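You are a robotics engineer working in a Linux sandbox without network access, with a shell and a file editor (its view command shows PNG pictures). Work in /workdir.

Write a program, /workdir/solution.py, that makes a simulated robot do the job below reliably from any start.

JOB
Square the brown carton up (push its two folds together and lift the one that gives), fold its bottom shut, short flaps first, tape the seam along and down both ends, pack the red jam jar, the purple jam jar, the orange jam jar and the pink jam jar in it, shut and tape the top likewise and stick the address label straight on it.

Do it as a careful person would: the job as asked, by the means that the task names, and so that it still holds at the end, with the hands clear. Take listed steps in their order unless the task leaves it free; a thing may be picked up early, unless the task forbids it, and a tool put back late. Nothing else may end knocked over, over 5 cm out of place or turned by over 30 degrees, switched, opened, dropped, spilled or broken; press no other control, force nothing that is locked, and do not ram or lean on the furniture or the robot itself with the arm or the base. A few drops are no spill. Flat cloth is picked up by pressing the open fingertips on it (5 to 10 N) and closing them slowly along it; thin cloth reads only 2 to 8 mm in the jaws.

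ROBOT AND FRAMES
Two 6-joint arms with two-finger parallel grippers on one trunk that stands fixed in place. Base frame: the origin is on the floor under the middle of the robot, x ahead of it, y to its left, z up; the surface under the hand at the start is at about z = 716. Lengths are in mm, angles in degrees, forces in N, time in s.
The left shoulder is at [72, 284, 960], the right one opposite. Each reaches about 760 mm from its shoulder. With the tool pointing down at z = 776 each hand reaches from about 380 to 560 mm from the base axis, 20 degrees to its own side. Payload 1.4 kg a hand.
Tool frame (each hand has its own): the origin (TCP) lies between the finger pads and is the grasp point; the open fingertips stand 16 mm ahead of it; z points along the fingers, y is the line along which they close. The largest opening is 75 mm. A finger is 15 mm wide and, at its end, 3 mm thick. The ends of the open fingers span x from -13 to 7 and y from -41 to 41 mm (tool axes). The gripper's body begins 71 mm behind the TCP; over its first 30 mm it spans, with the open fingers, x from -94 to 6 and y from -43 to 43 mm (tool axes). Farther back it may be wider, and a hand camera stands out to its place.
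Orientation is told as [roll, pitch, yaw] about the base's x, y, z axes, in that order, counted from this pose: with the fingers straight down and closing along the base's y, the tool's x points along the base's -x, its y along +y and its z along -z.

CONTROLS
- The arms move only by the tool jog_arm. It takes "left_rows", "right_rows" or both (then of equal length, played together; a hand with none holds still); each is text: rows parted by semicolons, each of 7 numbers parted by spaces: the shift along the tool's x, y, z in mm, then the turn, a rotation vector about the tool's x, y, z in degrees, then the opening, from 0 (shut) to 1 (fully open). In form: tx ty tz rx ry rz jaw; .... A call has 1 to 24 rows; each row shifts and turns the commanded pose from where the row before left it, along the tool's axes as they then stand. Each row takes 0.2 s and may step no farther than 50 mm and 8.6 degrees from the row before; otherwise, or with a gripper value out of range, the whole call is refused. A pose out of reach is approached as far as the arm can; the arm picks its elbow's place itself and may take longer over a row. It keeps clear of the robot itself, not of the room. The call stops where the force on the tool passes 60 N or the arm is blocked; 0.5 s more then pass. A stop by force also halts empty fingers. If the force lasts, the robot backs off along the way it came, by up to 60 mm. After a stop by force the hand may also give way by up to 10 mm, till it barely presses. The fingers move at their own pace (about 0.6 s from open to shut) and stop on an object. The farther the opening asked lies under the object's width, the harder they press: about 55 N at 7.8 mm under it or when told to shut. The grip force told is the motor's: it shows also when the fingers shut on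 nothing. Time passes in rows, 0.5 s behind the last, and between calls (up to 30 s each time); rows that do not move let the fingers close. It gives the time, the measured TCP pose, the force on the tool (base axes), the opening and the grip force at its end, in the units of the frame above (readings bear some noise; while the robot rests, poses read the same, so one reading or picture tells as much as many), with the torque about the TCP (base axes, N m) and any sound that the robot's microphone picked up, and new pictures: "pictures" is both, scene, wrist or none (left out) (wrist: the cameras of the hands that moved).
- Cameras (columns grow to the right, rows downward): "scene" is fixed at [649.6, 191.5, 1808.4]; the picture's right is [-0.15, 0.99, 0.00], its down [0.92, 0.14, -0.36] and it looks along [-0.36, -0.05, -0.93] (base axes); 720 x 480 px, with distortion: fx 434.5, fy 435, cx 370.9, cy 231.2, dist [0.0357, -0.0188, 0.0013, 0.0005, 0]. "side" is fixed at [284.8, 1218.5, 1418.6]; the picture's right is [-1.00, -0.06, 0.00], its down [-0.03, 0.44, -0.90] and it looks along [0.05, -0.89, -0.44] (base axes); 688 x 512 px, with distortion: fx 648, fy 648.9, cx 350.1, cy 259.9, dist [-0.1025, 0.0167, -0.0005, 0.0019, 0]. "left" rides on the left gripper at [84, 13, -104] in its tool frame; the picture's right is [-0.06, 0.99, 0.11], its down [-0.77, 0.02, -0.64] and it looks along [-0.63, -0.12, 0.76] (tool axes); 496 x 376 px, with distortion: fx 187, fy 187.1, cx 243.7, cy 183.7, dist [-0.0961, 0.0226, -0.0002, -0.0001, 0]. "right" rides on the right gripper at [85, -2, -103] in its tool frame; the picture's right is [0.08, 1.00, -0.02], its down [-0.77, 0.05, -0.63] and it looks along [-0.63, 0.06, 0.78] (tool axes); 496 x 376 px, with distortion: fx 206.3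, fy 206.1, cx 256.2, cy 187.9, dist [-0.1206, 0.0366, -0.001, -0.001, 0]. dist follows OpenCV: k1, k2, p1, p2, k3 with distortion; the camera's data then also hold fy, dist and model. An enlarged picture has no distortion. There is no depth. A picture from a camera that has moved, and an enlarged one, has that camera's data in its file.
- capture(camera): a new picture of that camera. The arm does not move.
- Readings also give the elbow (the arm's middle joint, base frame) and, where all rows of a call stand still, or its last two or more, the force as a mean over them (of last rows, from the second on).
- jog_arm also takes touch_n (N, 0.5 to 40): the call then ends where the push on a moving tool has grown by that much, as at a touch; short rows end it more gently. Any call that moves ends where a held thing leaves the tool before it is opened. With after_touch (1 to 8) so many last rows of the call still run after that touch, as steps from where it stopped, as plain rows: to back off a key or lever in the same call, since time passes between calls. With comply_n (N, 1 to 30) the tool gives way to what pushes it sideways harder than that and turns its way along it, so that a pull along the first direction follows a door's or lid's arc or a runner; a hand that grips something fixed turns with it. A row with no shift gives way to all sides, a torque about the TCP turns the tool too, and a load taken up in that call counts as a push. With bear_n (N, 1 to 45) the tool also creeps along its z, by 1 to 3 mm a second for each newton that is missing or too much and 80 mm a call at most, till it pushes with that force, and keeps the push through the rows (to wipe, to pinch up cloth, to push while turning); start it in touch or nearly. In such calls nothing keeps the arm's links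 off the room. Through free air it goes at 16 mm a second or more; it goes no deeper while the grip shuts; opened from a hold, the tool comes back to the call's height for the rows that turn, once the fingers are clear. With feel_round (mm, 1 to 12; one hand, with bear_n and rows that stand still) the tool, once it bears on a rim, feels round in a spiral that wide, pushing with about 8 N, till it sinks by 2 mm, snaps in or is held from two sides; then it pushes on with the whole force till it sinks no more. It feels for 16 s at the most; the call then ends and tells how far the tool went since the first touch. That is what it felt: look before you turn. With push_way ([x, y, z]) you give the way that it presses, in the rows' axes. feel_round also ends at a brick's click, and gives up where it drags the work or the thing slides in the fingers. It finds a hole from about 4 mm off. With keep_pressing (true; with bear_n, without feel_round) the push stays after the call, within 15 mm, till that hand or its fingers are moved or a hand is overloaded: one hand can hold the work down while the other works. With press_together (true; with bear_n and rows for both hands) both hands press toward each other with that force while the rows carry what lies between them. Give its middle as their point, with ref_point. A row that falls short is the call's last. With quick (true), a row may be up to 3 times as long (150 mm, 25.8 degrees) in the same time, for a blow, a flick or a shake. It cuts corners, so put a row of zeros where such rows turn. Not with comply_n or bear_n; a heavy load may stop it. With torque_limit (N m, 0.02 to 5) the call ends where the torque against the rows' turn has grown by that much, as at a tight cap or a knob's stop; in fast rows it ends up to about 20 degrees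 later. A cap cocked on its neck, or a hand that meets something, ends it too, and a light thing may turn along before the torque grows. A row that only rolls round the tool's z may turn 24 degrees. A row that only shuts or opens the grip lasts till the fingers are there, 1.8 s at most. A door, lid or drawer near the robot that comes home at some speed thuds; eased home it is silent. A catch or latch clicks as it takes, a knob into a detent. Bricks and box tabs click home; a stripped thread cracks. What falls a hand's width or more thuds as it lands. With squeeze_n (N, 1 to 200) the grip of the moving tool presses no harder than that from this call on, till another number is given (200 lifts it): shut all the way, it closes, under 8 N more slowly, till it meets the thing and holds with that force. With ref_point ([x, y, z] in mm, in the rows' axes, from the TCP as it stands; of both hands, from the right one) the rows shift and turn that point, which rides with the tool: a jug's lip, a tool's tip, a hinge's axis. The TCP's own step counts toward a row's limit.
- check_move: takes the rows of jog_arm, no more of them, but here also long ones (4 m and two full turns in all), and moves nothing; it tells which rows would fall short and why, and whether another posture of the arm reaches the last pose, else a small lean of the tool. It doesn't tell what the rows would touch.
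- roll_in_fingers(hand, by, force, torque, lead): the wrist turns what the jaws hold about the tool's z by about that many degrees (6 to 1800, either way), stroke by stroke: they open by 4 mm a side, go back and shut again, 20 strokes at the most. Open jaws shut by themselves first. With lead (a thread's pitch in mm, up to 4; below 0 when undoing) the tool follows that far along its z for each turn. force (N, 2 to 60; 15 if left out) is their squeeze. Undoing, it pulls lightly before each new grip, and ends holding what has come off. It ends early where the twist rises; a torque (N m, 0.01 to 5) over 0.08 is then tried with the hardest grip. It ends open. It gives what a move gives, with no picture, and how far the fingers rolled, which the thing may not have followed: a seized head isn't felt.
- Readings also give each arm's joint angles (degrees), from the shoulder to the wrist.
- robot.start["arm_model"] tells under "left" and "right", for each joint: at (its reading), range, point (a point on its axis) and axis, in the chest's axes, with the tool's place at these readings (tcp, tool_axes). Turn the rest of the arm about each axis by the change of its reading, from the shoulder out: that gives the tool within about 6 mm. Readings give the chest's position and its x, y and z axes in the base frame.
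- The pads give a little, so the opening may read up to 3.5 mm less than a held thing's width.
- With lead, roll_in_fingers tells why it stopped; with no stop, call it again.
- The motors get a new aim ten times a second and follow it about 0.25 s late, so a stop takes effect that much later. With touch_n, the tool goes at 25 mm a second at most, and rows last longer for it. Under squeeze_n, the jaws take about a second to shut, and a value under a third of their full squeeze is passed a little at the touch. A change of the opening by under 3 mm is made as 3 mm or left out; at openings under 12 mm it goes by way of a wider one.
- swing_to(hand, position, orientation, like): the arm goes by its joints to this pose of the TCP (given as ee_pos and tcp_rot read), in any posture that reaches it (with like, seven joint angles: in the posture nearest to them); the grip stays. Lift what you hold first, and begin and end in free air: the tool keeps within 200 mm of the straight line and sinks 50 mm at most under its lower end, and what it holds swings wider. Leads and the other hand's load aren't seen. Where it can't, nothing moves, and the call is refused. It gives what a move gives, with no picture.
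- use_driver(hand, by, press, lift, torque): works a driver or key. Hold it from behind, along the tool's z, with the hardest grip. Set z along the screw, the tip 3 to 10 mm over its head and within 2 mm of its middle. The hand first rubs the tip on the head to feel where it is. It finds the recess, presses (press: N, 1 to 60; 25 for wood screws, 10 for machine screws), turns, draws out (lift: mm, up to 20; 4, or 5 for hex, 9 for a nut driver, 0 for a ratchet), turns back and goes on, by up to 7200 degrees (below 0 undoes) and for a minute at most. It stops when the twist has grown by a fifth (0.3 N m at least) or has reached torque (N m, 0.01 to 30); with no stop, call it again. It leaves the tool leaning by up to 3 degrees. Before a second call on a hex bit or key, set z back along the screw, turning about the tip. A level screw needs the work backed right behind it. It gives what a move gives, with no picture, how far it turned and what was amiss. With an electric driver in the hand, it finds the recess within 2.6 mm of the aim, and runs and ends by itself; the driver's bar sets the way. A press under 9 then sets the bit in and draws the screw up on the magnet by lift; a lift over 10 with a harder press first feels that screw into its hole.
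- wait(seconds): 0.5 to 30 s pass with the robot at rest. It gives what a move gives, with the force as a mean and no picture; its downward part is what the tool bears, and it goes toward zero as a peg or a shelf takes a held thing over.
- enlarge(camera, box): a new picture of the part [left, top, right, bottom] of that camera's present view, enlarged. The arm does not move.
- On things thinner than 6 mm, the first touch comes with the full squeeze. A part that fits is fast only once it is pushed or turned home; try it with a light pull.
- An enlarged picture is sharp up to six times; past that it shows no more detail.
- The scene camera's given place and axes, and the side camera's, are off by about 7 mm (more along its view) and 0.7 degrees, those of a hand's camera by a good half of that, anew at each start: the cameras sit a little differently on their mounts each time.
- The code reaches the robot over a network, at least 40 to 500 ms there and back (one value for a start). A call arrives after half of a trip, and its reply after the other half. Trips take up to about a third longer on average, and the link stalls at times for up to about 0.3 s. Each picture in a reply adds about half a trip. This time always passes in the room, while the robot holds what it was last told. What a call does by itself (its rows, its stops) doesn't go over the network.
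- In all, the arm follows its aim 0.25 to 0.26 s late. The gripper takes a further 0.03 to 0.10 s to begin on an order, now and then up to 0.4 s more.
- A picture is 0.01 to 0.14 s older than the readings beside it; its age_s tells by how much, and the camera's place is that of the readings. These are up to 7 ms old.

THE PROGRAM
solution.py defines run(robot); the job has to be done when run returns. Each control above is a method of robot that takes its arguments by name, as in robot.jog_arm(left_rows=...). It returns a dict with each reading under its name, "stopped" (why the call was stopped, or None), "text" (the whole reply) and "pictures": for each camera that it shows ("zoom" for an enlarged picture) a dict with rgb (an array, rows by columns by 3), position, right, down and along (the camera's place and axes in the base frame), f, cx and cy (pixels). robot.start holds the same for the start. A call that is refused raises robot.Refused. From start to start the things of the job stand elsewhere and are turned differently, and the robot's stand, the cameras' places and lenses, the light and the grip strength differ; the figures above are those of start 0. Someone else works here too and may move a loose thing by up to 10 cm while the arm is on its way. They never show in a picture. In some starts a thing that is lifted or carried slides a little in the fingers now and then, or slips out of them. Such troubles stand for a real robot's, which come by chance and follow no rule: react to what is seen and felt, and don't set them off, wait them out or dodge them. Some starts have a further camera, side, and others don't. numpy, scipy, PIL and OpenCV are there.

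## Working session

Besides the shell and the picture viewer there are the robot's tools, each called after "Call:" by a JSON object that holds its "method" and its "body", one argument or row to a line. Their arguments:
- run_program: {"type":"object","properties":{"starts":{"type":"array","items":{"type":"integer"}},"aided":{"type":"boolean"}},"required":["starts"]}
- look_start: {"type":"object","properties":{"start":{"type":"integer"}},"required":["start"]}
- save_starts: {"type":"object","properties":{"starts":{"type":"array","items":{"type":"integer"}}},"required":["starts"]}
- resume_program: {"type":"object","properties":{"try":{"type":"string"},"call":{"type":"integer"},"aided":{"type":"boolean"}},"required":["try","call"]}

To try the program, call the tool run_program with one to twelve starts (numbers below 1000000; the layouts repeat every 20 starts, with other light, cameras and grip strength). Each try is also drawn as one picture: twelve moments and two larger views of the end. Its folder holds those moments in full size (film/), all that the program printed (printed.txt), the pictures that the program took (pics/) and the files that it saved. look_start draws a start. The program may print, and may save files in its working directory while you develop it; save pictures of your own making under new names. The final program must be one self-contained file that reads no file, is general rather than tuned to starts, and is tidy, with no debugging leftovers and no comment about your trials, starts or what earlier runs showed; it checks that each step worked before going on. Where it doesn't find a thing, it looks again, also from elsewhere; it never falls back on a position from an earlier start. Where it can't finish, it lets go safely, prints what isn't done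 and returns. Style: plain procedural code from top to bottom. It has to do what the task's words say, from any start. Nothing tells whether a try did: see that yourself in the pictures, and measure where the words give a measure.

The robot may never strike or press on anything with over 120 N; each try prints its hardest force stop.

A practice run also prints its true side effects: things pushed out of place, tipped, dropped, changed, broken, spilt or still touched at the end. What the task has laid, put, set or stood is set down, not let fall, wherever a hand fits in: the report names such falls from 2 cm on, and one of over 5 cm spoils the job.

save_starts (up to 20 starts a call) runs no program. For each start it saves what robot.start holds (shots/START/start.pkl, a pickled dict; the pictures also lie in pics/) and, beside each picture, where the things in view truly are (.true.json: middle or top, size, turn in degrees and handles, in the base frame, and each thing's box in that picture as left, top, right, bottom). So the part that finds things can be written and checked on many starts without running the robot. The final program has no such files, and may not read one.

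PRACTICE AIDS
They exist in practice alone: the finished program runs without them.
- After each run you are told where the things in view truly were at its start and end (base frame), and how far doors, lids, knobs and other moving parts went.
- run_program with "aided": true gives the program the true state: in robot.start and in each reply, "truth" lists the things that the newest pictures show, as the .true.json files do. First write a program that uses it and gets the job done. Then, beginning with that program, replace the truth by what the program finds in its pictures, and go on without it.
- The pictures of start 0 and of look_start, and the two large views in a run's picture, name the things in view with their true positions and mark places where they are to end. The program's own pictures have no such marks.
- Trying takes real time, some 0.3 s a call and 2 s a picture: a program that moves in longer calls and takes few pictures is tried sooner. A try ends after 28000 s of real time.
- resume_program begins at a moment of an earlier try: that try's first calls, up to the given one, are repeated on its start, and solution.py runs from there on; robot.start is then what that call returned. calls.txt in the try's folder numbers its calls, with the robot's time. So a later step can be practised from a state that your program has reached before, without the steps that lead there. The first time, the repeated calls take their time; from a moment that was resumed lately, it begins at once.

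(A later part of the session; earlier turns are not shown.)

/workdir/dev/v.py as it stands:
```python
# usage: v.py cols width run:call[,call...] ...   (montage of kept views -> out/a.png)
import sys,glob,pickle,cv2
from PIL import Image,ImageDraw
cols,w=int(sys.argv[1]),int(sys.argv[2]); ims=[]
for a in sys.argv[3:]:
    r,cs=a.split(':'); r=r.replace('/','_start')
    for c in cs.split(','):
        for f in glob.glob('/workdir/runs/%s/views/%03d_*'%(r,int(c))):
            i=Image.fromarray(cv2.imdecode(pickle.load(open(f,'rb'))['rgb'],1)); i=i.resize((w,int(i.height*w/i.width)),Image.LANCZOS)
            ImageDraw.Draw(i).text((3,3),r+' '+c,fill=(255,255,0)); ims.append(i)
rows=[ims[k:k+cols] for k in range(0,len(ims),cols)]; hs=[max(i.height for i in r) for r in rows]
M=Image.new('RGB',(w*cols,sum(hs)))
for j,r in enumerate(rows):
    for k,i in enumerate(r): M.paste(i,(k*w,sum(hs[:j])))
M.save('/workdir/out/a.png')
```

```bash
cd /workdir && cat src/c_vision.py
```

```text
# ---------------------------------------------------------------- pictures

def look(robot, camera, around=None, reach=250.0):
    """A picture with all that is needed to measure in it; the scene camera can enlarge the part around a point."""
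    if around is None:
        picture = robot.capture(camera=camera)["pictures"][camera]
    else:
        whole = S["scene"]
        pixels = project(whole, around + reach * np.vstack([np.eye(3), -np.eye(3)]) @ whole["axes"].T)
        box = np.clip([pixels.min(axis=0), pixels.max(axis=0)], 0, whole["rgb"].shape[1::-1])
        picture = robot.enlarge(camera=camera, box=[int(edge) for edge in box.ravel()])["pictures"]["zoom"]
    view = {"camera": camera, "rgb": picture["rgb"], "middle": vec(picture["cx"], picture["cy"]),
            "focal": vec(picture["f"], picture.get("fy", picture["f"])), "dist": vec(*picture.get("dist", np.zeros(5))),
            "told": (vec(*picture["position"]), np.column_stack([picture[key] for key in ("right", "down", "along")])),
            "arms": {hand: (motor_angles(hand), opening(hand) / 75) for hand in HANDS}}
    keep_view(view)  #DEV
    return develop(view)


def camera_pose(view):
    """Where a camera truly was, by what is known of the joints' and the mounts' errors."""
    camera, (eye, A) = view["camera"], view["told"]
    eye, A = eye + A @ S["mount"][camera][:3], A @ from_rotvec(S["mount"][camera][3:])
    if camera in HANDS:
        q = view["arms"][camera][0]
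        (told, true), (T, R) = forward(camera, np.array([q, q + misread(camera, q)]))
        eye, A = rectified(camera, eye, A)
        eye, A = true + R @ T.T @ (eye - told), R @ T.T @ A
    return eye, A


def develop(view):
    """Adds the camera's true pose, the arms, and the colours as they differ from the table's."""
    view["eye"], view["axes"] = camera_pose(view)
    spheres = np.vstack([balls(hand, q + misread(hand, q), jaw) for hand, (q, jaw) in view["arms"].items()])
    view["balls"] = spheres[norm(spheres[:, :3] - view["eye"]) > spheres[:, 3] + 30]
    light = np.log(cv2.GaussianBlur(view["rgb"].astype(np.float32), (0, 0), 0.8) + 4)
    hues = np.dstack([light[..., 0] - light[..., 1], light[..., 1] - light[..., 2], light.mean(axis=2)])
    view["tint"] = table_tint(view["camera"], sample(hues, project(view, table_grid(np.arange(280, 620, 8), np.arange(-400, 500, 8)))))
    view["hues"] = hues = hues - view["tint"]
    # Where red is overexposed, it is judged by the other two colours.
    hues[..., 0] = np.maximum(hues[..., 0], np.where(view["rgb"][..., 0] > 244, np.minimum(1.5 * hues[..., 1], 0.35), -np.inf))
    return view


def table_tint(camera, seen):
    """The table's colour, which is the greenest of those seen on it; sought widely while a camera's colour cast is not known."""
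    tint = S["tint"].get(camera, vec(-0.07, 0.2, 4.6))
    for width, share in [(0.1, 25)] if camera in S["tint"] else [(0.7, 10), (0.3, 25)]:
        some = seen[np.abs(seen - tint) @ vec(1, 0.3, 0.1) < width]
        if len(some) > 300:
            warmth = some[:, 0] - some[:, 1] / 3
            tint = np.median(some[np.abs(warmth - np.percentile(warmth, share)) < 0.04], axis=0)
    return tint


def table_grid(xs, ys, height=0.0):
    return np.stack(np.meshgrid(xs, ys, [S["table"] + height], indexing="ij"), axis=-1)[:, :, 0]


def project(view, points):
    """The pixels of points; not a number for those behind the camera or far to its side."""
    d = (points - view["eye"]) @ view["axes"]
    depth = np.where(d[..., 2] > 0.38 * norm(d), d[..., 2], np.nan)
    x, y, (k1, k2, p1, p2, k3) = d[..., 0] / depth, d[..., 1] / depth, view["dist"]
    r = x * x + y * y
    g = 1 + r * (k1 + r * (k2 + r * k3))
    bent = np.stack([x * g + 2 * p1 * x * y + p2 * (r + 2 * x * x), y * g + p1 * (r + 2 * y * y) + 2 * p2 * x * y], axis=-1)
    return view["middle"] + view["focal"] * bent


def sample(image, pixels):
    """An image's values at a grid of pixels; not a number outside it."""
    pixels = np.nan_to_num(pixels, nan=-9).astype(np.float32)
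    return cv2.remap(image.astype(np.float32, copy=False), pixels[..., 0], pixels[..., 1], cv2.INTER_LINEAR, borderValue=(np.nan,) * 3)


def hidden(view, points, spare=3.0):
    """Which points an arm hides."""
    rays, middles = points - view["eye"], view["balls"][:, :3] - view["eye"]
    along = unit(rays) @ middles.T
    nearest = np.clip(along, 0, norm(rays)[..., None])
    return (norm(middles) ** 2 - 2 * along * nearest + nearest ** 2 < (view["balls"][:, 3] + spare) ** 2).any(axis=-1)


def in_sight(view, points):
    pixels = project(view, points)
    return ((pixels > 4) & (pixels < vec(*view["rgb"].shape[1::-1]) - 5)).all(axis=-1) & ~hidden(view, points)


# Each colour test is above zero for its colour.

def brown(hues):
    return np.minimum(hues[..., 0] / 0.35, (hues[..., 0] + hues[..., 1]) / 0.58) - 0.5


def card(hues):
    return np.minimum(brown(hues), 0.65 - hues[..., 1])


def green(hues):
    return np.minimum(0.085 - np.abs(hues[..., 0] - hues[..., 1] / 3), 0.3 - np.abs(hues[..., 1])) * 6


def red(hues):
    return np.minimum(hues[..., 0] - 0.55, hues[..., 0] - hues[..., 1] - 0.48)


def orange(hues):
    return np.minimum(hues[..., 0] + hues[..., 1] - 0.7, 0.42 - np.abs(hues[..., 0] - hues[..., 1]))


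def yellow(hues):
    return hues[..., 1] - 0.6


def gold(hues):
    return np.minimum(hues[..., 1] - hues[..., 0] - 0.2, 0.55 - hues[..., 0])


def white(hues):
    return np.minimum(hues[..., 2] - 0.22, 0.3 - hues[..., 0] - hues[..., 1])


def steel(hues):
    return np.maximum(white(hues), -np.max([green(hues), red(hues), orange(hues)], axis=0))


# ---------------------------------------------------------------- finding things

CELL = 4.0
MAP_X, MAP_Y = np.arange(60, 900, CELL), np.arange(-720, 760, CELL)


def evidence(view, colour, points):
    """For a grid of points: 1 where the picture shows the colour, -1 for others, 0 where it doesn't show them."""
    return np.nan_to_num(np.clip(8 * colour(sample(view["hues"], project(view, points))), -1, 1)) * ~hidden(view, points)


def from_above(view, colour, height=0.0):
    """A map of a colour on the table, as if all in view lay at one height."""
    return evidence(view, colour, table_grid(MAP_X, MAP_Y, height)).astype(np.float32)


def stamp(shape, yaw, reach):
    """A shape, given as a function of its own x and y, drawn on the map's cells."""
    x, y = np.mgrid[-reach:reach + 1:CELL, -reach:reach + 1:CELL]
    return shape(x * cos(yaw) + y * sin(yaw), y * cos(yaw) - x * sin(yaw)).astype(np.float32)


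def oblong(x, y, length, width):
    return 1.0 * ((np.abs(x) < length / 2) & (np.abs(y) < width / 2))


def best_match(seen, shape, yaws, reach):
    """How well a shape of signed weights fits a map at best (1 is perfect), and its x, y and yaw there."""
    found = []
    for yaw in yaws:
        weights = stamp(shape, yaw, reach)
        _, score, _, (j, i) = cv2.minMaxLoc(cv2.filter2D(seen, -1, weights / np.abs(weights).sum(), borderType=cv2.BORDER_CONSTANT))
        found.append((score, MAP_X[i], MAP_Y[j], yaw))
    score, *place = max(found)
    return score, vec(*place)


def pierced(view, points, slabs):
    """Which rays from the camera through the points meet a slab."""
    middles, A, halves = slabs
    start = np.einsum("sj,sjk->sk", view["eye"] - middles, A)
    way = np.einsum("nj,sjk->nsk", points - view["eye"], A) + 1e-9
    one, two = (-halves - start) / way, (halves - start) / way
    return (np.maximum(np.minimum(one, two).max(axis=2), 0) < np.maximum(one, two).min(axis=2)).any(axis=1)


def covered(view, slabs, spare=4.0, height=0.0):
    """A map of where slabs hide the table, or a level above it."""
    points = table_grid(MAP_X, MAP_Y, height)
    return pierced(view, points.reshape(-1, 3), (*slabs[:2], slabs[2] + spare)).reshape(points.shape[:2])


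def on_slabs(slabs, which, local):
    return slabs[0][which] + np.einsum("njk,nk->nj", slabs[1][which], local)


def outline_marks(view, colour, slabs, reach):
    """Points on the slabs' outline, each with the nearest edge of the image across it: slab, place on it, normal, pixel."""
    rim = [(k, *(side * np.eye(3)[1 - run]), *np.eye(3)[run], t)
           for k, half in enumerate(slabs[2]) for run in (0, 1) for side in (1, -1)
           for t in np.linspace(-half[run], half[run], 3 + int(half[run] / 4.5))[1:-1]]
    rim = np.array(rim)
    which, out, run = rim[:, 0].astype(int), rim[:, 1:4], rim[:, 4:7]
    local = out * slabs[2][which] + run * rim[:, 7:]
    across = unit(np.cross(np.einsum("nj,njk->nk", on_slabs(slabs, which, local) - view["eye"], slabs[1][which]), run))
    across *= np.sign((across * out).sum(axis=1))[:, None]
    local[:, 2] = np.sign(across[:, 2]) * slabs[2][which, 2]
    points, beside = on_slabs(slabs, which, local), on_slabs(slabs, which, local + across / 4)
    keep = in_sight(view, points) & ~pierced(view, beside, slabs) & ~pierced(view, on_slabs(slabs, which, local + 5 * across), slabs)
    which, local, run, points, beside = which[keep], local[keep], run[keep], points[keep], beside[keep]
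    if not keep.any():
        return which, local, np.zeros((0, 2)), np.zeros((0, 2))
    pixels = project(view, points)
    normal = unit(project(view, on_slabs(slabs, which, local + run)) - pixels)[:, ::-1] * (1, -1)
    normal *= 4 * ((project(view, beside) - pixels) * normal).sum(axis=1)[:, None]
    steps = np.linspace(-reach, reach, 41)
    values = colour(sample(view["hues"], pixels[:, None] + steps[:, None] * normal[:, None]))
    before, after = values[:, :-1], values[:, 1:]
    edges = np.where((before > 0) & (after <= 0), steps[:-1] + before / (before - after + 1e-9) * reach / 20, np.inf)
    edge = edges[np.arange(len(edges)), np.abs(edges).argmin(axis=1)]
    pixels += np.where(np.isfinite(edge), edge, np.nan)[:, None] * normal
    steps = np.linspace(-4, 4, 17)
    for _ in range(2):
        hues = sample(view["hues"], pixels[:, None] + steps[:, None] * unit(normal)[:, None])
        fall = np.maximum(-np.diff(np.clip(colour(hues) + 0.5, 0, 1.3) * np.exp(hues[..., 2])), 1e-4) ** 3
        pixels += (fall @ (steps[1:] - 0.25) / fall.sum(axis=1))[:, None] * unit(normal)
    return which, local, normal, pixels


def misfit(view, slabs, marks):
    """How many millimetres each mark lies outside its edge."""
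    which, local, normal, pixels = marks
    return ((project(view, on_slabs(slabs, which, local)) - pixels) * normal).sum(axis=1) / (normal ** 2).sum(axis=1)


def fit(views, colour, model, guess, doubt, reaches):
    """Fits the numbers of a model of slabs to the outline of a colour. Gives them, their covariance and the share of the outline found."""
    numbers, free = guess.astype(float), np.flatnonzero(doubt)
    for reach in reaches:
        marks = [outline_marks(view, colour, model(numbers), reach) for view in views]

        def misses(trial):
            slabs = model(trial)
            return np.concatenate([misfit(view, slabs, found) for view, found in zip(views, marks)])

        miss = misses(numbers)
        slopes = np.column_stack([misses(numbers + 0.1 * np.eye(len(guess))[k]) - miss for k in free]) / 0.1
        seen = np.isfinite(slopes).all(axis=1)
        miss, slopes, change = miss[seen], slopes[seen], np.zeros(len(free))
        for width in (reach, reach / 2, reach / 3, reach / 4, reach / 4):
            weighted = slopes.T / (1 + ((miss + slopes @ change) / width) ** 2) ** 2 / (2 + reach)
            cover = np.linalg.inv(weighted @ slopes + np.diag(1 / doubt[free] ** 2))
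            change = -cover @ (weighted @ miss + (numbers - guess)[free] / doubt[free] ** 2)
        numbers[free] += change
    draw_fit(views, model(numbers), marks)  #DEV
    return numbers, cover, (np.abs(miss + slopes @ change) < 2.5).sum() / max(len(seen), 12)


# ---------------------------------------------------------------- the carton

# The carton's numbers: the middle of its front wall, its turn (yaw, tip, roll), the angle between its walls,
# and the angles of the bottom flaps and the top flaps on the front, right, back and left wall.
PLACE, YAW, TIP, ROLL, SKEW, BOTTOM, TOP = slice(0, 3), 3, 4, 5, 6, slice(7, 11), slice(11, 15)
CARD = 3.5
HALF_LONG, HALF_SHORT, HALF_HIGH, FLAP = 101.75, 76.75, 48.2, 76.2


def carton_axes(numbers):
    return about(2, numbers[YAW]) @ about(0, numbers[TIP]) @ about(1, numbers[ROLL])


def carton_slabs(numbers):
    """The four walls and eight flaps as middles, axes and half sizes."""
    skew = numbers[SKEW]
    rise, long, short = vec(cos(skew), 0, sin(skew)), 100 + sin(skew) * CARD / 2, 75 + sin(skew) * CARD / 2
    layer = UP * CARD * max(cos(skew), 0) ** 2
    middles = np.array([0 * X, long * X + short * rise, 2 * short * rise + layer, short * rise - long * X + layer])
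    A = about(1, -vec(0, skew, 180, 180 + skew))
    widths, hinges = vec(100, 75, 100, 75), HALF_HIGH - vec(0, 3.8, 0, 3.8)
    slabs = [(middles, A, np.column_stack([widths, hinges, np.full(4, CARD / 2)]))]
    for end, angles in ((-1, numbers[BOTTOM]), (1, numbers[TOP])):
        F = A @ about(0, end * angles)
        slabs.append((middles + end * (hinges[:, None] * Y + FLAP / 2 * F[..., 1]), F,
                      np.column_stack([widths - 3, np.full(4, FLAP / 2), np.full(4, CARD / 2)])))
    middles, A, halves = map(np.concatenate, zip(*slabs))
    return numbers[PLACE] + middles @ carton_axes(numbers).T, carton_axes(numbers) @ A, halves


def upper_face(numbers):
    """The upper face of the flat carton, as slabs without thickness."""
    middles, A, halves = (part[[2, 3, 6, 7, 10, 11]] for part in carton_slabs(numbers))
    return middles + UP * CARD / 2, A, halves * (1, 1, 0.01)


def find_flat_carton(view):
    """The numbers of the flat carton in a picture of the whole table, or None."""
    score, (x, y, yaw) = best_match(from_above(view, card), lambda x, y: 3 * oblong(x, y, 350, 249) - 2 * oblong(x, y, 382, 281),
                                    np.arange(-150, -30, 3), 240)
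    if score < 0.5:
        return None
    guess = np.r_[x - 75 * cos(yaw), y - 75 * sin(yaw), S["table"] + CARD / 2, yaw, 0, 0, 2, np.zeros(8)]
    return fit([view], brown, upper_face, guess, np.r_[20, 20, 0, 5, np.zeros(11)], (16, 10))[0]


# ---------------------------------------------------------------- the other things

# In the tape gun's own axes: x from the handle to the nose, z up as it lies, counted from the middle of the tape's width.
GUN_HEIGHT, HUB, HANDLE, ROLLER = 25.0, vec(37, 11, 0), vec(-91, -17, 0), vec(142, -48, 0)
GUN_BALLS = np.array([(x, -17, 0, 17) for x in range(-145, -20, 24)] + [(37 + 27 * cos(k), 11 + 27 * sin(k), 2, 30) for k in range(0, 360, 45)]
                     + [(-25, -20, -8, 20), (70, -42, -8, 20), (105, -25, 0, 24), (128, -52, 0, 25), (138, -42, 0, 22)], float)
# For each angle by which the gun can rest rolled about its handle: how steeply its nose then rises, and its height.
GUN_RESTS = {0: (0, GUN_HEIGHT), 90: (7, 47), -90: (20, 48), 180: (0, 27)}
FEEDER_HEIGHT, TRAY_FLOOR = 75.0, 5.5
JAR_SHAPE = 2.84       # a jar's height over its lid's radius


def joined(*parts):
    return tuple(map(np.concatenate, zip(*parts)))


def slab(middle, A, half):
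    return middle[None], A[None], vec(*half)[None]


def disc(middle, radius, A=np.eye(3)):
    return np.tile(middle, (8, 1)), A @ about(2, np.arange(0, 180, 22.5)), np.tile(vec(radius, radius / 5, 0.1), (8, 1))


def lying(place, height):
    """The middle and axes of a thing at x, y and yaw on the table."""
    return vec(*place[:2], S["table"] + height), about(2, place[2])


def gun_red(middle, A):
    return joined(slab(middle + A @ HANDLE, A, (66, 11.5, 10)), disc(middle + A @ (HUB + 25 * UP), 36.5, A))


def gun_frame(place, rolled=0):
    rise, height = GUN_RESTS[rolled]
    return place * (1, 1, 0) + UP * (S["table"] + height), about(2, place[..., 2]) @ about(1, -rise) @ about(0, rolled)


def gun_boxes(place, rolled=0):
    middle, A = gun_frame(place, rolled)
    return [(middle + A @ at, A, half) for at, half in ((HANDLE, vec(68, 14, 16)), (HUB, vec(52, 52, 33)), (vec(115, -40, 0), vec(40, 32, 28)))]


def find_gun(robot, view):
    def shape(x, y):
        off = np.hypot(x - HUB[0], y - HUB[1])
        return 1.5 * (off < 36) - 0.5 * (off < 52) + 2 * oblong(x + 91, y + 17, 130, 24) - 0.5 * oblong(x + 91, y + 17, 150, 56)

    score, place = best_match(from_above(view, red, 38), shape, np.arange(-180, 180, 5), 172)
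    if score > 0.55:
        near = look(robot, "scene", lying(place, 30)[0], 190) if view["camera"] == "scene" else view
        place, cover, share = fit([near], red, lambda x: gun_red(*gun_frame(x)), place, vec(10, 10, 5), (10, 5, 3))
        log("gun", fm(place, 1), "%.2f %.2f %.2f" % (score, share, cover[2, 2]))  #DEV
        return place if share > 0.6 and cover[2, 2] < 1 else None


def gun_likeness(views, middles, A):
    """For each of many frames of the gun, how well the pictures agree with the colours of its handle, hub, roll, roller and plate."""
    sides, rim = about(0, np.arange(0, 360, 45)) @ UP, about(2, np.arange(0, 360, 22.5)) @ X
    parts = [(red, [(HANDLE + x * X + out * (0, 10, 15), out) for x in range(-55, 41, 19) for out in sides]),
             (red, [(HUB + 25 * UP + 30 * out, UP) for out in rim] + [(HUB - 25 * UP + 29 * out, -UP) for out in rim[2:7]]),
             (orange, [(HUB + z * UP + 50 * out, out) for z in (-18, 0, 18) for out in rim] + [(HUB - 25 * UP + 45 * out, -UP) for out in rim[1:8]]),
             (orange, [(ROLLER + z * UP + 10 * out, out) for z in (-15, 0, 15) for out in rim[::2]]),
             (steel, [(point, -UP) for point in grid(range(-25, 60, 20), (-22, 0, 18), [-28])])]
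    total = 0.0
    for view, (colour, marks) in itertools.product(views, parts):
        offsets, normals = np.einsum("njk,mik->inmj", A, marks)
        points = middles[:, None] + offsets
        facing = (unit(view["eye"] - points) * normals).sum(axis=2)
        total += (evidence(view, colour, points).clip(-0.5, 1) * np.clip(3 * facing - 0.5, 0, 1)).sum(axis=1)
    return total


def find_label(robot, view, height=FEEDER_HEIGHT, around=None):
    """The label's place at a height; once it has been seen, it is sought only around where it should be."""
    seen, around = from_above(view, white, height), S.get("label") if around is None else around
    if around is not None:
        seen[norm(table_grid(MAP_X, MAP_Y)[..., :2] - around[:2]) > 185] = -1
    score, place = best_match(seen, lambda x, y: 1.7 * oblong(x, y, 114, 76) - 0.7 * oblong(x, y, 146, 112), np.arange(-85, 95, 5), 96)
    if score > 0.55:
        near = look(robot, "scene", lying(place, height)[0], 120) if view["camera"] == "scene" else view
        place, _, share = fit([near], white, lambda x: slab(*lying(x, height), (57, 38, 0.1)), place, vec(10, 10, 5), (8, 4, 3))
        log("label", fm(place, 1), "%.2f %.2f" % (score, share))  #DEV
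        return place if share > 0.72 else None


def feeder_boxes(place):
    middle, A = lying(place, FEEDER_HEIGHT)
    return [(middle + A @ vec(26, 0, -38), A, vec(60, 61, 38)), (middle, A, vec(57, 38, 1))]


def tray_boxes(place):
    return [(*lying(place, 8), vec(place[3], place[3], 16) / 2)]


def find_tray(_, view):
    seen = -from_above(view, green, 10) * (S["on table"] > 0)
    seen[covered(view, carton_slabs(S["carton"])) | (MAP_Y > 100)] = -1
    found = []
    for size in range(172, 220, 8):
        score, place = best_match(seen, lambda x, y: 4 * oblong(x, y, size, size) - 3 * oblong(x, y, size + 28, size + 28), np.arange(-45, 45, 3), 168)
        found.append((score, *place, size - 8))
    log("tray", fm(max(found), 2))  #DEV
    return vec(*max(found)[1:]) if max(found)[0] > 0.5 else None


def find_lids(view, around, reach, height, radii=np.arange(21, 28, 0.5), clearness=0.48):
    """The round edges of a lid's size near a place, as x, y, z and radius, the clearest first."""
    steps, (x, y), found = np.arange(-reach, reach + 1.0), np.mgrid[-30:31, -30:31], []
    points = table_grid(around[0] + steps, around[1] + steps, height)
    light = cv2.GaussianBlur(np.log(sample(view["rgb"], project(view, points)) + 10), (0, 0), 0.6)
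    edges = np.nan_to_num(((np.gradient(light, axis=0) + 1j * np.gradient(light, axis=1)) ** 2).sum(axis=2))
    edges /= np.abs(edges) + 0.01
    for radius in radii:
        ring = np.exp(-(np.hypot(x, y) - radius) ** 2 + 2j * np.arctan2(y, x))
        score = (cv2.filter2D(edges.real, -1, ring.real) + cv2.filter2D(edges.imag, -1, ring.imag)) / np.abs(ring).sum()
        peaks = (score > clearness) & (score == cv2.dilate(score, np.ones((9, 9))))
        found += [(value, *point, radius) for value, point in zip(score[peaks], points[peaks])]
    lids = []
    for value, *lid in sorted(found, reverse=True):
        if all(norm(known[:2] - lid[:2]) > 40 for known in lids):
            tell_lid(view, value, lid)  #DEV
            lids.append(vec(*lid))
    return lids


def largest_patch(mask):
    """The corners, in x and y, of the hull round a map's largest patch."""
    patch = max(cv2.findContours(mask.astype(np.uint8), cv2.RETR_EXTERNAL, cv2.CHAIN_APPROX_SIMPLE)[0], key=cv2.contourArea, default=None)
    if patch is None or cv2.contourArea(patch) * CELL ** 2 < 12000:
        return np.zeros((0, 2))
    return cv2.approxPolyDP(cv2.convexHull(patch), 2, True)[:, 0, ::-1] * CELL + (MAP_X[0], MAP_Y[0])


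def find_placard(view, known):
    """A box that holds the placard, leaning back from the line of its foot."""
    pale = from_above(view, lambda hues: np.minimum(hues[..., 0] - hues[..., 1] / 3 - 0.05, -yellow(hues))) > 0
    pale &= ~known & (S["on table"] > 8) & (MAP_X > 500)[:, None]
    corners = largest_patch(cv2.morphologyEx(cv2.medianBlur(pale.astype(np.uint8), 7), cv2.MORPH_OPEN, np.ones((7, 7))))
    sides = [(one, two) for one, two in zip(corners, np.roll(corners, 1, axis=0)) if abs(one[1] - two[1]) > 180]
    if not sides:
        return [(vec(800, 0, S["table"]), np.eye(3), vec(200, 600, 280))]
    one, two = sorted(min(sides, key=lambda side: side[0][0] + side[1][0]), key=lambda corner: corner[1])
    A = about(2, atan(*(two - one)[::-1]) - 90) @ about(1, 15)
    return [(vec(*(one + two) / 2, S["table"]) + A @ vec(60, 0, 150), A, vec(60, norm(two - one) / 2 + 15, 150))]


def find_cloth(view):
    corners = largest_patch((from_above(view, yellow) > 0) & (S["on table"] > 0) & (MAP_X > 500)[:, None])
    if len(corners) < 3:
        return []
    middle, size, yaw = cv2.minAreaRect(corners.astype(np.float32))
    return [(*lying((*middle, yaw), 8), vec(*size, 16) / 2)]


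def find_bench():
    """A box for the higher furniture that begins at the table's right end."""
    top = table_grid(MAP_X, MAP_Y)[S["on table"] > 0]
    right, left = (top[np.abs(top[:, 1] - y) < CELL, 0].min() for y in (-250, 350))
    A = about(2, atan(right - left, 600))
    return [(A @ vec(400, (top @ A)[:, 1].min() - 295, S["table"]), A, vec(700, 300, 175))]


def distance_inside(mask):
    inner, outer = (cv2.distanceTransform(part.astype(np.uint8), cv2.DIST_L2, 5) for part in (mask, ~mask))
    return (inner - outer) * CELL


def on_map(chart, points):
    i, j = (np.clip(np.rint((points[..., k] - axis[0]) / CELL).astype(int), 0, len(axis) - 1) for k, axis in enumerate((MAP_X, MAP_Y)))
    return chart[i, j]


def find_table(view):
    """A map of how far each place lies inside the table's edge."""
    bare = cv2.medianBlur(from_above(view, green), 3) > 0
    _, labels, sizes, _ = cv2.connectedComponentsWithStats(cv2.morphologyEx(bare.astype(np.uint8), cv2.MORPH_OPEN, np.ones((3, 3))))
    middle = np.unique(labels[(MAP_X > 300) & (MAP_X < 650)][:, np.abs(MAP_Y) < 380])
    bare = np.isin(labels, [k for k in middle if k and sizes[k, cv2.CC_STAT_AREA] > 300])
    hull = cv2.fillConvexPoly(np.zeros(bare.shape, np.uint8), cv2.convexHull(np.argwhere(bare)[:, ::-1].astype(np.int32)), 1)
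    return distance_inside(hull > 0)
```

```bash
cd /workdir && cat dev/off.py | head -60; ls runs/125_start191 | head; ls runs/125_start191/pics | tail -20; python3 dev/v.py 2 700 125/191:800,801,805,806
```

```text
import glob,sys,os
for _f in sorted(glob.glob('/workdir/src/[a-y]_*.py'))+['/workdir/dev/devlib2.py']: exec(compile(open(_f).read(),_f,'exec'))
os.makedirs('/tmp/w',exist_ok=True); os.chdir('/tmp/w'); os.system('rm -rf /tmp/w/my /tmp/w/log.txt /tmp/w/moves.pkl')
def read_pose(h): return vec(*S['reading'][h+'_ee_pos']),Rotation.from_euler('xyz',S['reading'][h+'_tcp_rot'],degrees=True).as_matrix()@DOWN_POSE
def loads(f):
    with open(f,'rb') as fh:
        while True:
            try: yield pickle.load(fh)
            except EOFError: return
class Fake:
    Refused=Exception
    def __init__(s,n):
        s.start=pickle.load(open('/workdir/shots/%d/start.pkl'%n,'rb')); s.r=dict(s.start); S['reading']=s.r; s.p={h:read_pose(h) for h in HANDS}
    def capture(s,camera):
        pic=dict(s.start['pictures'][camera])
        if camera in HANDS:
            k=S['reading']; S['reading']=s.start; p0,R0=read_pose(camera); S['reading']=k; p,R=s.p[camera]; D=R@R0.T
            pic['position']=p+D@(pic['position']-p0)
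            for k in ('right','down','along'): pic[k]=D@pic[k]
        return dict(s.r,pictures={camera:pic})
    def enlarge(s,camera,box): return dict(s.r,pictures={'zoom':s.start['pictures'][camera]})
    def swing_to(s,**k): return dict(s.r)
    def wait(s,seconds): s.r['clock']+=seconds; return dict(s.r)
    def jog_arm(s,**k):
        for h in HANDS:
            if h+'_rows' not in k: continue
            rows=np.array([r.split() for r in k[h+'_rows'].split(';')],float); assert len(rows)<=24 and norm(rows[:,:3]).max()<=50 and norm(rows[:,3:6]).max()<=8.6,rows
            p,R=s.p[h]
            for r in rows: p,R=p+R@r[:3],R@from_rotvec(r[3:6])
            s.p[h]=p,R; s.r[h+'_ee_pos']=list(p); s.r[h+'_tcp_rot']=list(Rotation.from_matrix(R@DOWN_POSE).as_euler('xyz',degrees=True)); s.r[h+'_finger_gap']=75*r[6]
        s.r['clock']+=len(rows)*.2+.8; s.r['text']='clock'
        return dict(s.r)
def state(r,n=10**6):
    r=r.replace('/','_start'); k=max(k for k in (int(f[:-4]) for f in os.listdir(f'/workdir/runs/{r}/state')) if k<=n)
    S.clear(); S.update(pickle.load(open(f'/workdir/runs/{r}/state/{k}.pkl','rb'))); return k
def pair(a,b):
    g=norm(a[:,None,:3]-b[None,:,:3])-a[:,None,3]-b[None,:,3]; return '%.0f%s'%(g.min(),fm(np.unravel_index(g.argmin(),g.shape)))
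def onto(a,slabs):
    g=np.array([box_gap(a[:,None],*s) for s in zip(*slabs)]); return ' '.join('s%d:%.0f(b%d)'%(k,x.min(),x.argmin()) for k,x in enumerate(g) if x.min()<15)
calls.txt
film
film.png
fits.pkl
log.txt
moves.pkl
pics
printed.txt
solution.py
state
850_scene.json
850_scene.png
851_zoom.json
851_zoom.png
853_scene.json
853_scene.png
855_scene.json
855_scene.png
856_zoom.json
856_zoom.png
858_scene.json
858_scene.png
859_zoom.json
859_zoom.png
861_scene.json
861_scene.png
863_scene.json
863_scene.png
864_zoom.json
864_zoom.png
```

View /workdir/out/a.png

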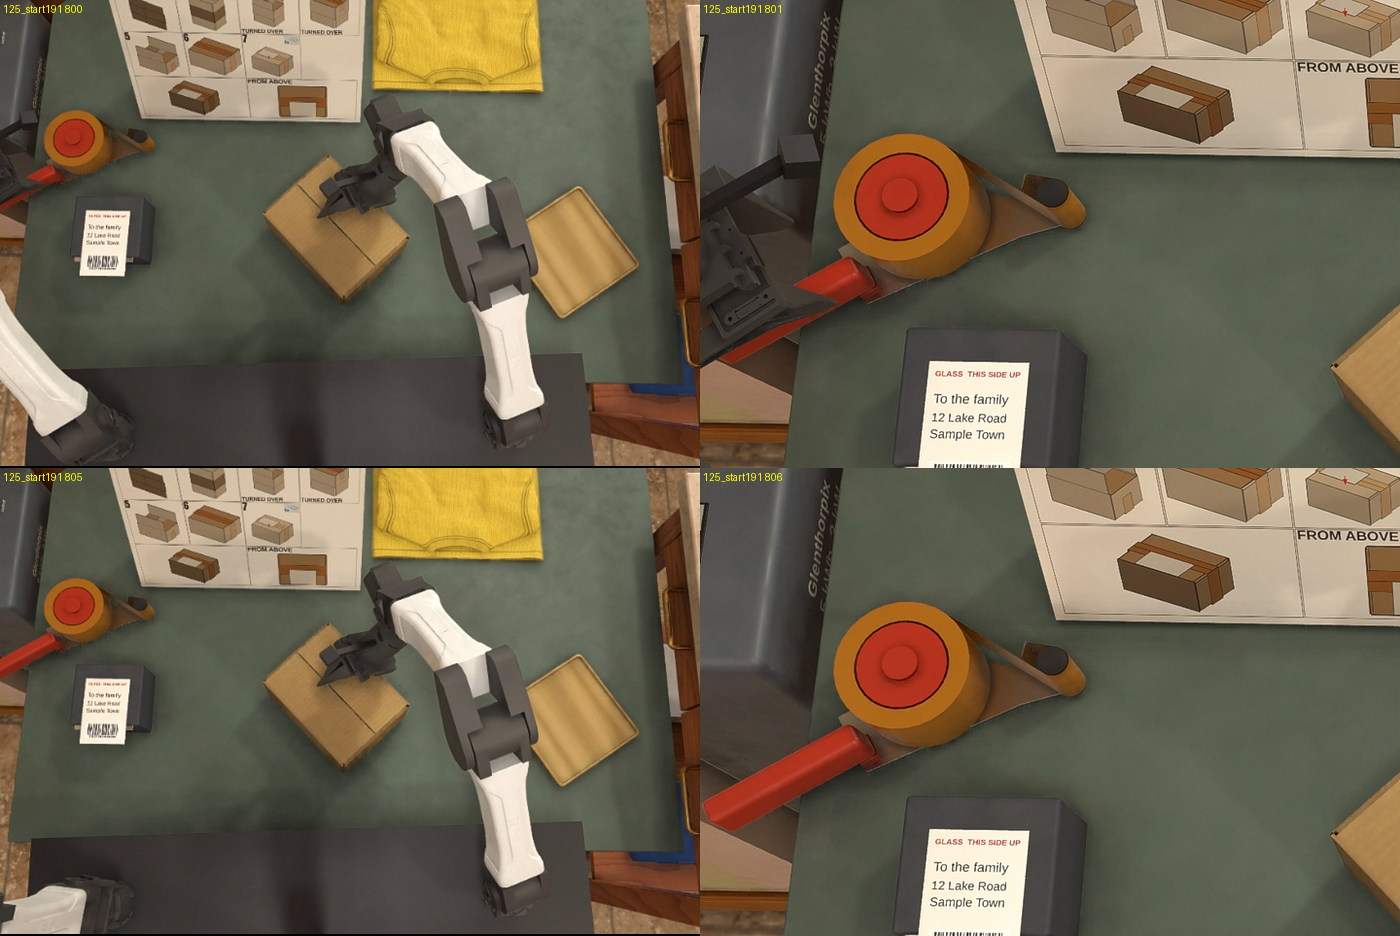

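```bash
cd /workdir && cat runs/1[0-2][0-9]_start*/log.txt | grep -E "^\[[0-9]+\] gun \(" | awk '{print $(NF-2),$(NF-1),$NF}' | python3 -c "
import sys,numpy as np
a=np.array([l.split() for l in sys.stdin],float)
print(len(a))
print('share',np.histogram(a[:,1],[0,.5,.6,.65,.7,.75,.8,.85,.9,1.01])[0])
print('cover',np.histogram(a[:,2],[0,.2,.3,.4,.5,.6,.8,1,100])[0])
print(np.histogram2d(a[:,1],a[:,2],[[0,.5,.6,.65,.7,.75,.8,.85,.9,1.01],[0,.2,.3,.4,.5,.6,.8,1,100]])[0].astype(int))
"; for f in runs/1[0-2][0-9]_start*/log.txt; do grep -E "^\[[0-9]+\] gun \(" $f | awk -v f=$f '{ if ($(NF-1)<0.75 && $(NF-1)>0.6 && $NF<1 && f !~ /191/) print f, prev, "->", $0; prev=$3 }'; done | cut -c1-150 | head -50
```

```text
633
share [  0   0  10   8   5  11  15  25 559]
cover [413 159  22  11   7  14   4   3]
[[  0   0   0   0   0   0   0   0]
 [  0   0   0   0   0   0   0   0]
 [  0   0   0   1   1   6   0   2]
 [  2   0   0   0   0   3   3   0]
 [  2   0   3   0   0   0   0   0]
 [  7   1   2   0   0   0   0   1]
 [  1   6   5   2   0   0   1   0]
 [ 16   8   0   1   0   0   0   0]
 [385 144  12   7   6   5   0   0]]
runs/111_start3/log.txt  -> [61] gun (345.1,212.9,-2.7) 0.88 0.69 0.18
runs/111_start3/log.txt (345.1,212.9,-2.7) -> [68] gun (345.1,212.9,-2.7) 0.88 0.71 0.18
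runs/112_start3/log.txt  -> [61] gun (345.1,212.8,-2.7) 0.88 0.69 0.18
runs/112_start3/log.txt (345.1,212.8,-2.7) -> [68] gun (345.1,212.8,-2.7) 0.88 0.71 0.18
runs/124_start163/log.txt (265.8,248.4,-92.9) -> [396] gun (597.9,305.2,69.7) 0.57 0.72 0.34
runs/124_start163/log.txt (597.9,305.2,69.7) -> [398] gun (598.0,305.3,69.7) 0.57 0.71 0.34
runs/124_start163/log.txt (598.0,305.3,69.7) -> [403] gun (598.0,305.2,69.7) 0.57 0.71 0.33
runs/125_start172/log.txt (571.4,461.7,-44.6) -> [481] gun (566.9,458.9,-38.2) 0.63 0.64 0.47
```

```bash
cd /workdir && grep -n -A60 "put the tape gun back" runs/125_start193/log.txt | cut -c1-200 | head -90; grep -n "spot" runs/125_start193/log.txt; grep -n "gun" runs/125_start193/log.txt | head -8;  grep -n "label" runs/125_start193/log.txt | head
```

```text
390:[601] ===== 12 put the tape gun back 1754
391-[606] gun (194.5,523.3,-44.3) 0.84 0.94 0.18
392-[611] gun (194.5,523.3,-44.2) 0.85 0.94 0.17
393-[613]    >> left hand out of reach, approached as far as the arm can: row 3 (row 3: the arm would meet the robot's body; short by 7.0 mm and 0.0 degrees)
394-[614]    >> left hand out of reach, approached as far as the arm can: row 1 (row 1: the arm would meet the robot's body; short by 17.0 mm and 0.0 degrees)
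395-[615]    >> left hand out of reach, approached as far as the arm can: row 1 (row 1: the arm would meet the robot's body; short by 27.0 mm and 0.0 degrees)
396-[615] TROUBLE row 1 (row 1: the arm would meet the robot's body; short by 27.0 mm and 0.0 degrees) return_gun:2572 take_gun:1972 work:1221 move:375 play:257
397-[618]    ~lean r 9
398-[621]    renew l inf (-1.6,2.8,-0.5) (0.1,-0.1,-0.5)
399-[623] gun (194.5,523.3,-44.2) 0.84 0.94 0.19
400-[625] gun (194.4,523.3,-44.2) 0.84 0.94 0.20
401-[625] gun off (-6,-9,-0)
402-[630] gun (194.5,523.3,-44.2) 0.84 0.94 0.19
403-[632]    >> left hand out of reach, approached as far as the arm can: row 3 (row 3: the arm would meet the robot's body; short by 6.0 mm and 0.0 degrees)
404-[633]    >> left hand out of reach, approached as far as the arm can: row 1 (row 1: the arm would meet the robot's body; short by 15.0 mm and 0.0 degrees)
405-[634]    >> left hand out of reach, approached as far as the arm can: row 1 (row 1: the arm would meet the robot's body; short by 24.0 mm and 0.0 degrees)
406-[634] TROUBLE row 1 (row 1: the arm would meet the robot's body; short by 24.0 mm and 0.0 degrees) return_gun:2572 take_gun:1972 work:1221 move:375 play:257
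407-[637]    ~lean r 11
408-[640]    renew l inf (-0.6,0.1,0.1) (0.1,-0.0,0.0)
409-[642] gun (194.5,523.2,-44.3) 0.84 0.94 0.20
410-[644] gun (194.5,523.2,-44.3) 0.85 0.94 0.20
411-[644] gun off (-6,-9,-0)
412-[649] gun (194.5,523.3,-44.3) 0.85 0.94 0.18
413-[651]    >> left hand out of reach, approached as far as the arm can: row 3 (row 3: the arm would meet the robot's body; short by 8.0 mm and 0.0 degrees)
414-[652]    >> left hand out of reach, approached as far as the arm can: row 1 (row 1: the arm would meet the robot's body; short by 18.0 mm and 0.0 degrees)
415-[653]    >> left hand out of reach, approached as far as the arm can: row 1 (row 1: the arm would meet the robot's body; short by 28.0 mm and 0.0 degrees)
416-[653] TROUBLE row 1 (row 1: the arm would meet the robot's body; short by 28.0 mm and 0.0 degrees) return_gun:2572 take_gun:1972 work:1221 move:375 play:257
417-[656]    ~lean r 12
418-[659]    renew l inf (-0.5,0.0,-0.1) (0.5,-0.0,-0.1)
419-[661] gun (194.4,523.3,-44.2) 0.85 0.94 0.19
420-[663] gun (194.5,523.3,-44.3) 0.85 0.93 0.18
421-[663] gun off (-6,-9,-0)
422-[668] gun (194.5,523.3,-44.3) 0.84 0.93 0.19
423-[670]    >> left hand out of reach, approached as far as the arm can: row 3 (row 3: the arm would meet the robot's body; short by 8.0 mm and 0.0 degrees)
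424-[671]    >> left hand out of reach, approached as far as the arm can: row 1 (row 1: the arm would meet the robot's body; short by 17.0 mm and 0.0 degrees)
425-[672]    >> left hand out of reach, approached as far as the arm can: row 1 (row 1: the arm would meet the robot's body; short by 27.0 mm and 0.0 degrees)
426-[672] TROUBLE row 1 (row 1: the arm would meet the robot's body; short by 27.0 mm and 0.0 degrees) return_gun:2572 take_gun:1972 work:1221 move:375 play:257
427-[675]    ~lean r 12
428-[678]    renew l inf (0.4,0.8,0.1) (-0.1,-0.0,0.1)
429-[679]    renew r 16 (0.0,0.0,0.0) (0.0,0.0,0.0)
430-[681] gun (194.4,523.3,-44.2) 0.85 0.94 0.19
431-[683] gun (194.5,523.3,-44.2) 0.85 0.94 0.19
432-[683] gun off (-6,-9,-0)
433-[688] gun (194.5,523.3,-44.3) 0.84 0.94 0.18
434-[690]    >> left hand out of reach, approached as far as the arm can: row 3 (row 3: the arm would meet the robot's body; short by 8.0 mm and 0.0 degrees)
435-[691]    >> left hand out of reach, approached as far as the arm can: row 1 (row 1: the arm would meet the robot's body; short by 17.0 mm and 0.0 degrees)
436-[692]    >> left hand out of reach, approached as far as the arm can: row 1 (row 1: the arm would meet the robot's body; short by 27.0 mm and 0.0 degrees)
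437-[692] TROUBLE row 1 (row 1: the arm would meet the robot's body; short by 27.0 mm and 0.0 degrees) return_gun:2572 take_gun:1972 work:1221 move:375 play:257
438-[695]    ~lean r 11
439-[696] ===== 13 lay the label on 1931
440-[698]    renew l inf (1.3,-0.7,1.1) (0.1,-0.1,-0.1)
441-[701] see 3 (348,80,761) y38 t90 r0 sk88 (90,90,90,90)(88,90,90,90) (0.86) sd0.7 
442-[705] label (360.2,452.8,12.6) 0.94 1.00
443-[705] label grasp (30,1) take 7 lay -1.0 10
444-[708] label (360.1,452.7,12.7) 0.67 1.00
445-[710]    lag (-1,-1,-1)
446-[711] @ under L(344,437,76) F(2,1,-3) g75 R(115,-629,323) F(0,0,0) g75
447-[712] @ lifted L(324,433,85) F(1,0,0) g22 R(115,-629,323) F(0,0,0) g75
448-[713] @ shut L(336,437,98) F(2,1,-3) g0 R(114,-629,323) F(0,0,0) g75
449-[715] @ up L(352,439,208) F(-0,-0,0) g0 R(114,-629,323) F(0,0,0) g75
450-[718] see 1 (347,80,761) y38 t89 r0 sk87 (90,90,90,90)(88,90,90,90) (0.95) sd1.0 
63:[62] spot (400,20,40) park (200,532,-44)
56:[60] gun (347.2,283.1,0.1) 0.93 0.91 0.20
64:[62] ===== 1 lay the tape gun ready 111
65:[67] gun (347.2,283.1,0.1) 0.93 0.91 0.20
164:[242] gun (201.9,519.1,-44.5) 0.86 0.94 0.18
165:[244] gun (201.9,519.2,-44.5) 0.86 0.94 0.18
166:[244] gun off (2,-13,-1)
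197:[299] gun (201.9,519.2,-44.6) 0.86 0.94 0.18
361:[566] gun (194.1,524.2,-44.3) 0.83 0.94 0.17
57:[61] label (361.1,432.1,7.0) 0.93 1.00
439:[696] ===== 13 lay the label on 1931
442:[705] label (360.2,452.8,12.6) 0.94 1.00
443:[705] label grasp (30,1) take 7 lay -1.0 10
444:[708] label (360.1,452.7,12.7) 0.67 1.00
456:[729] ===== 14 press the label down 2037
459:[739] label (369.3,36.6,36.3) 0.92 1.00
```

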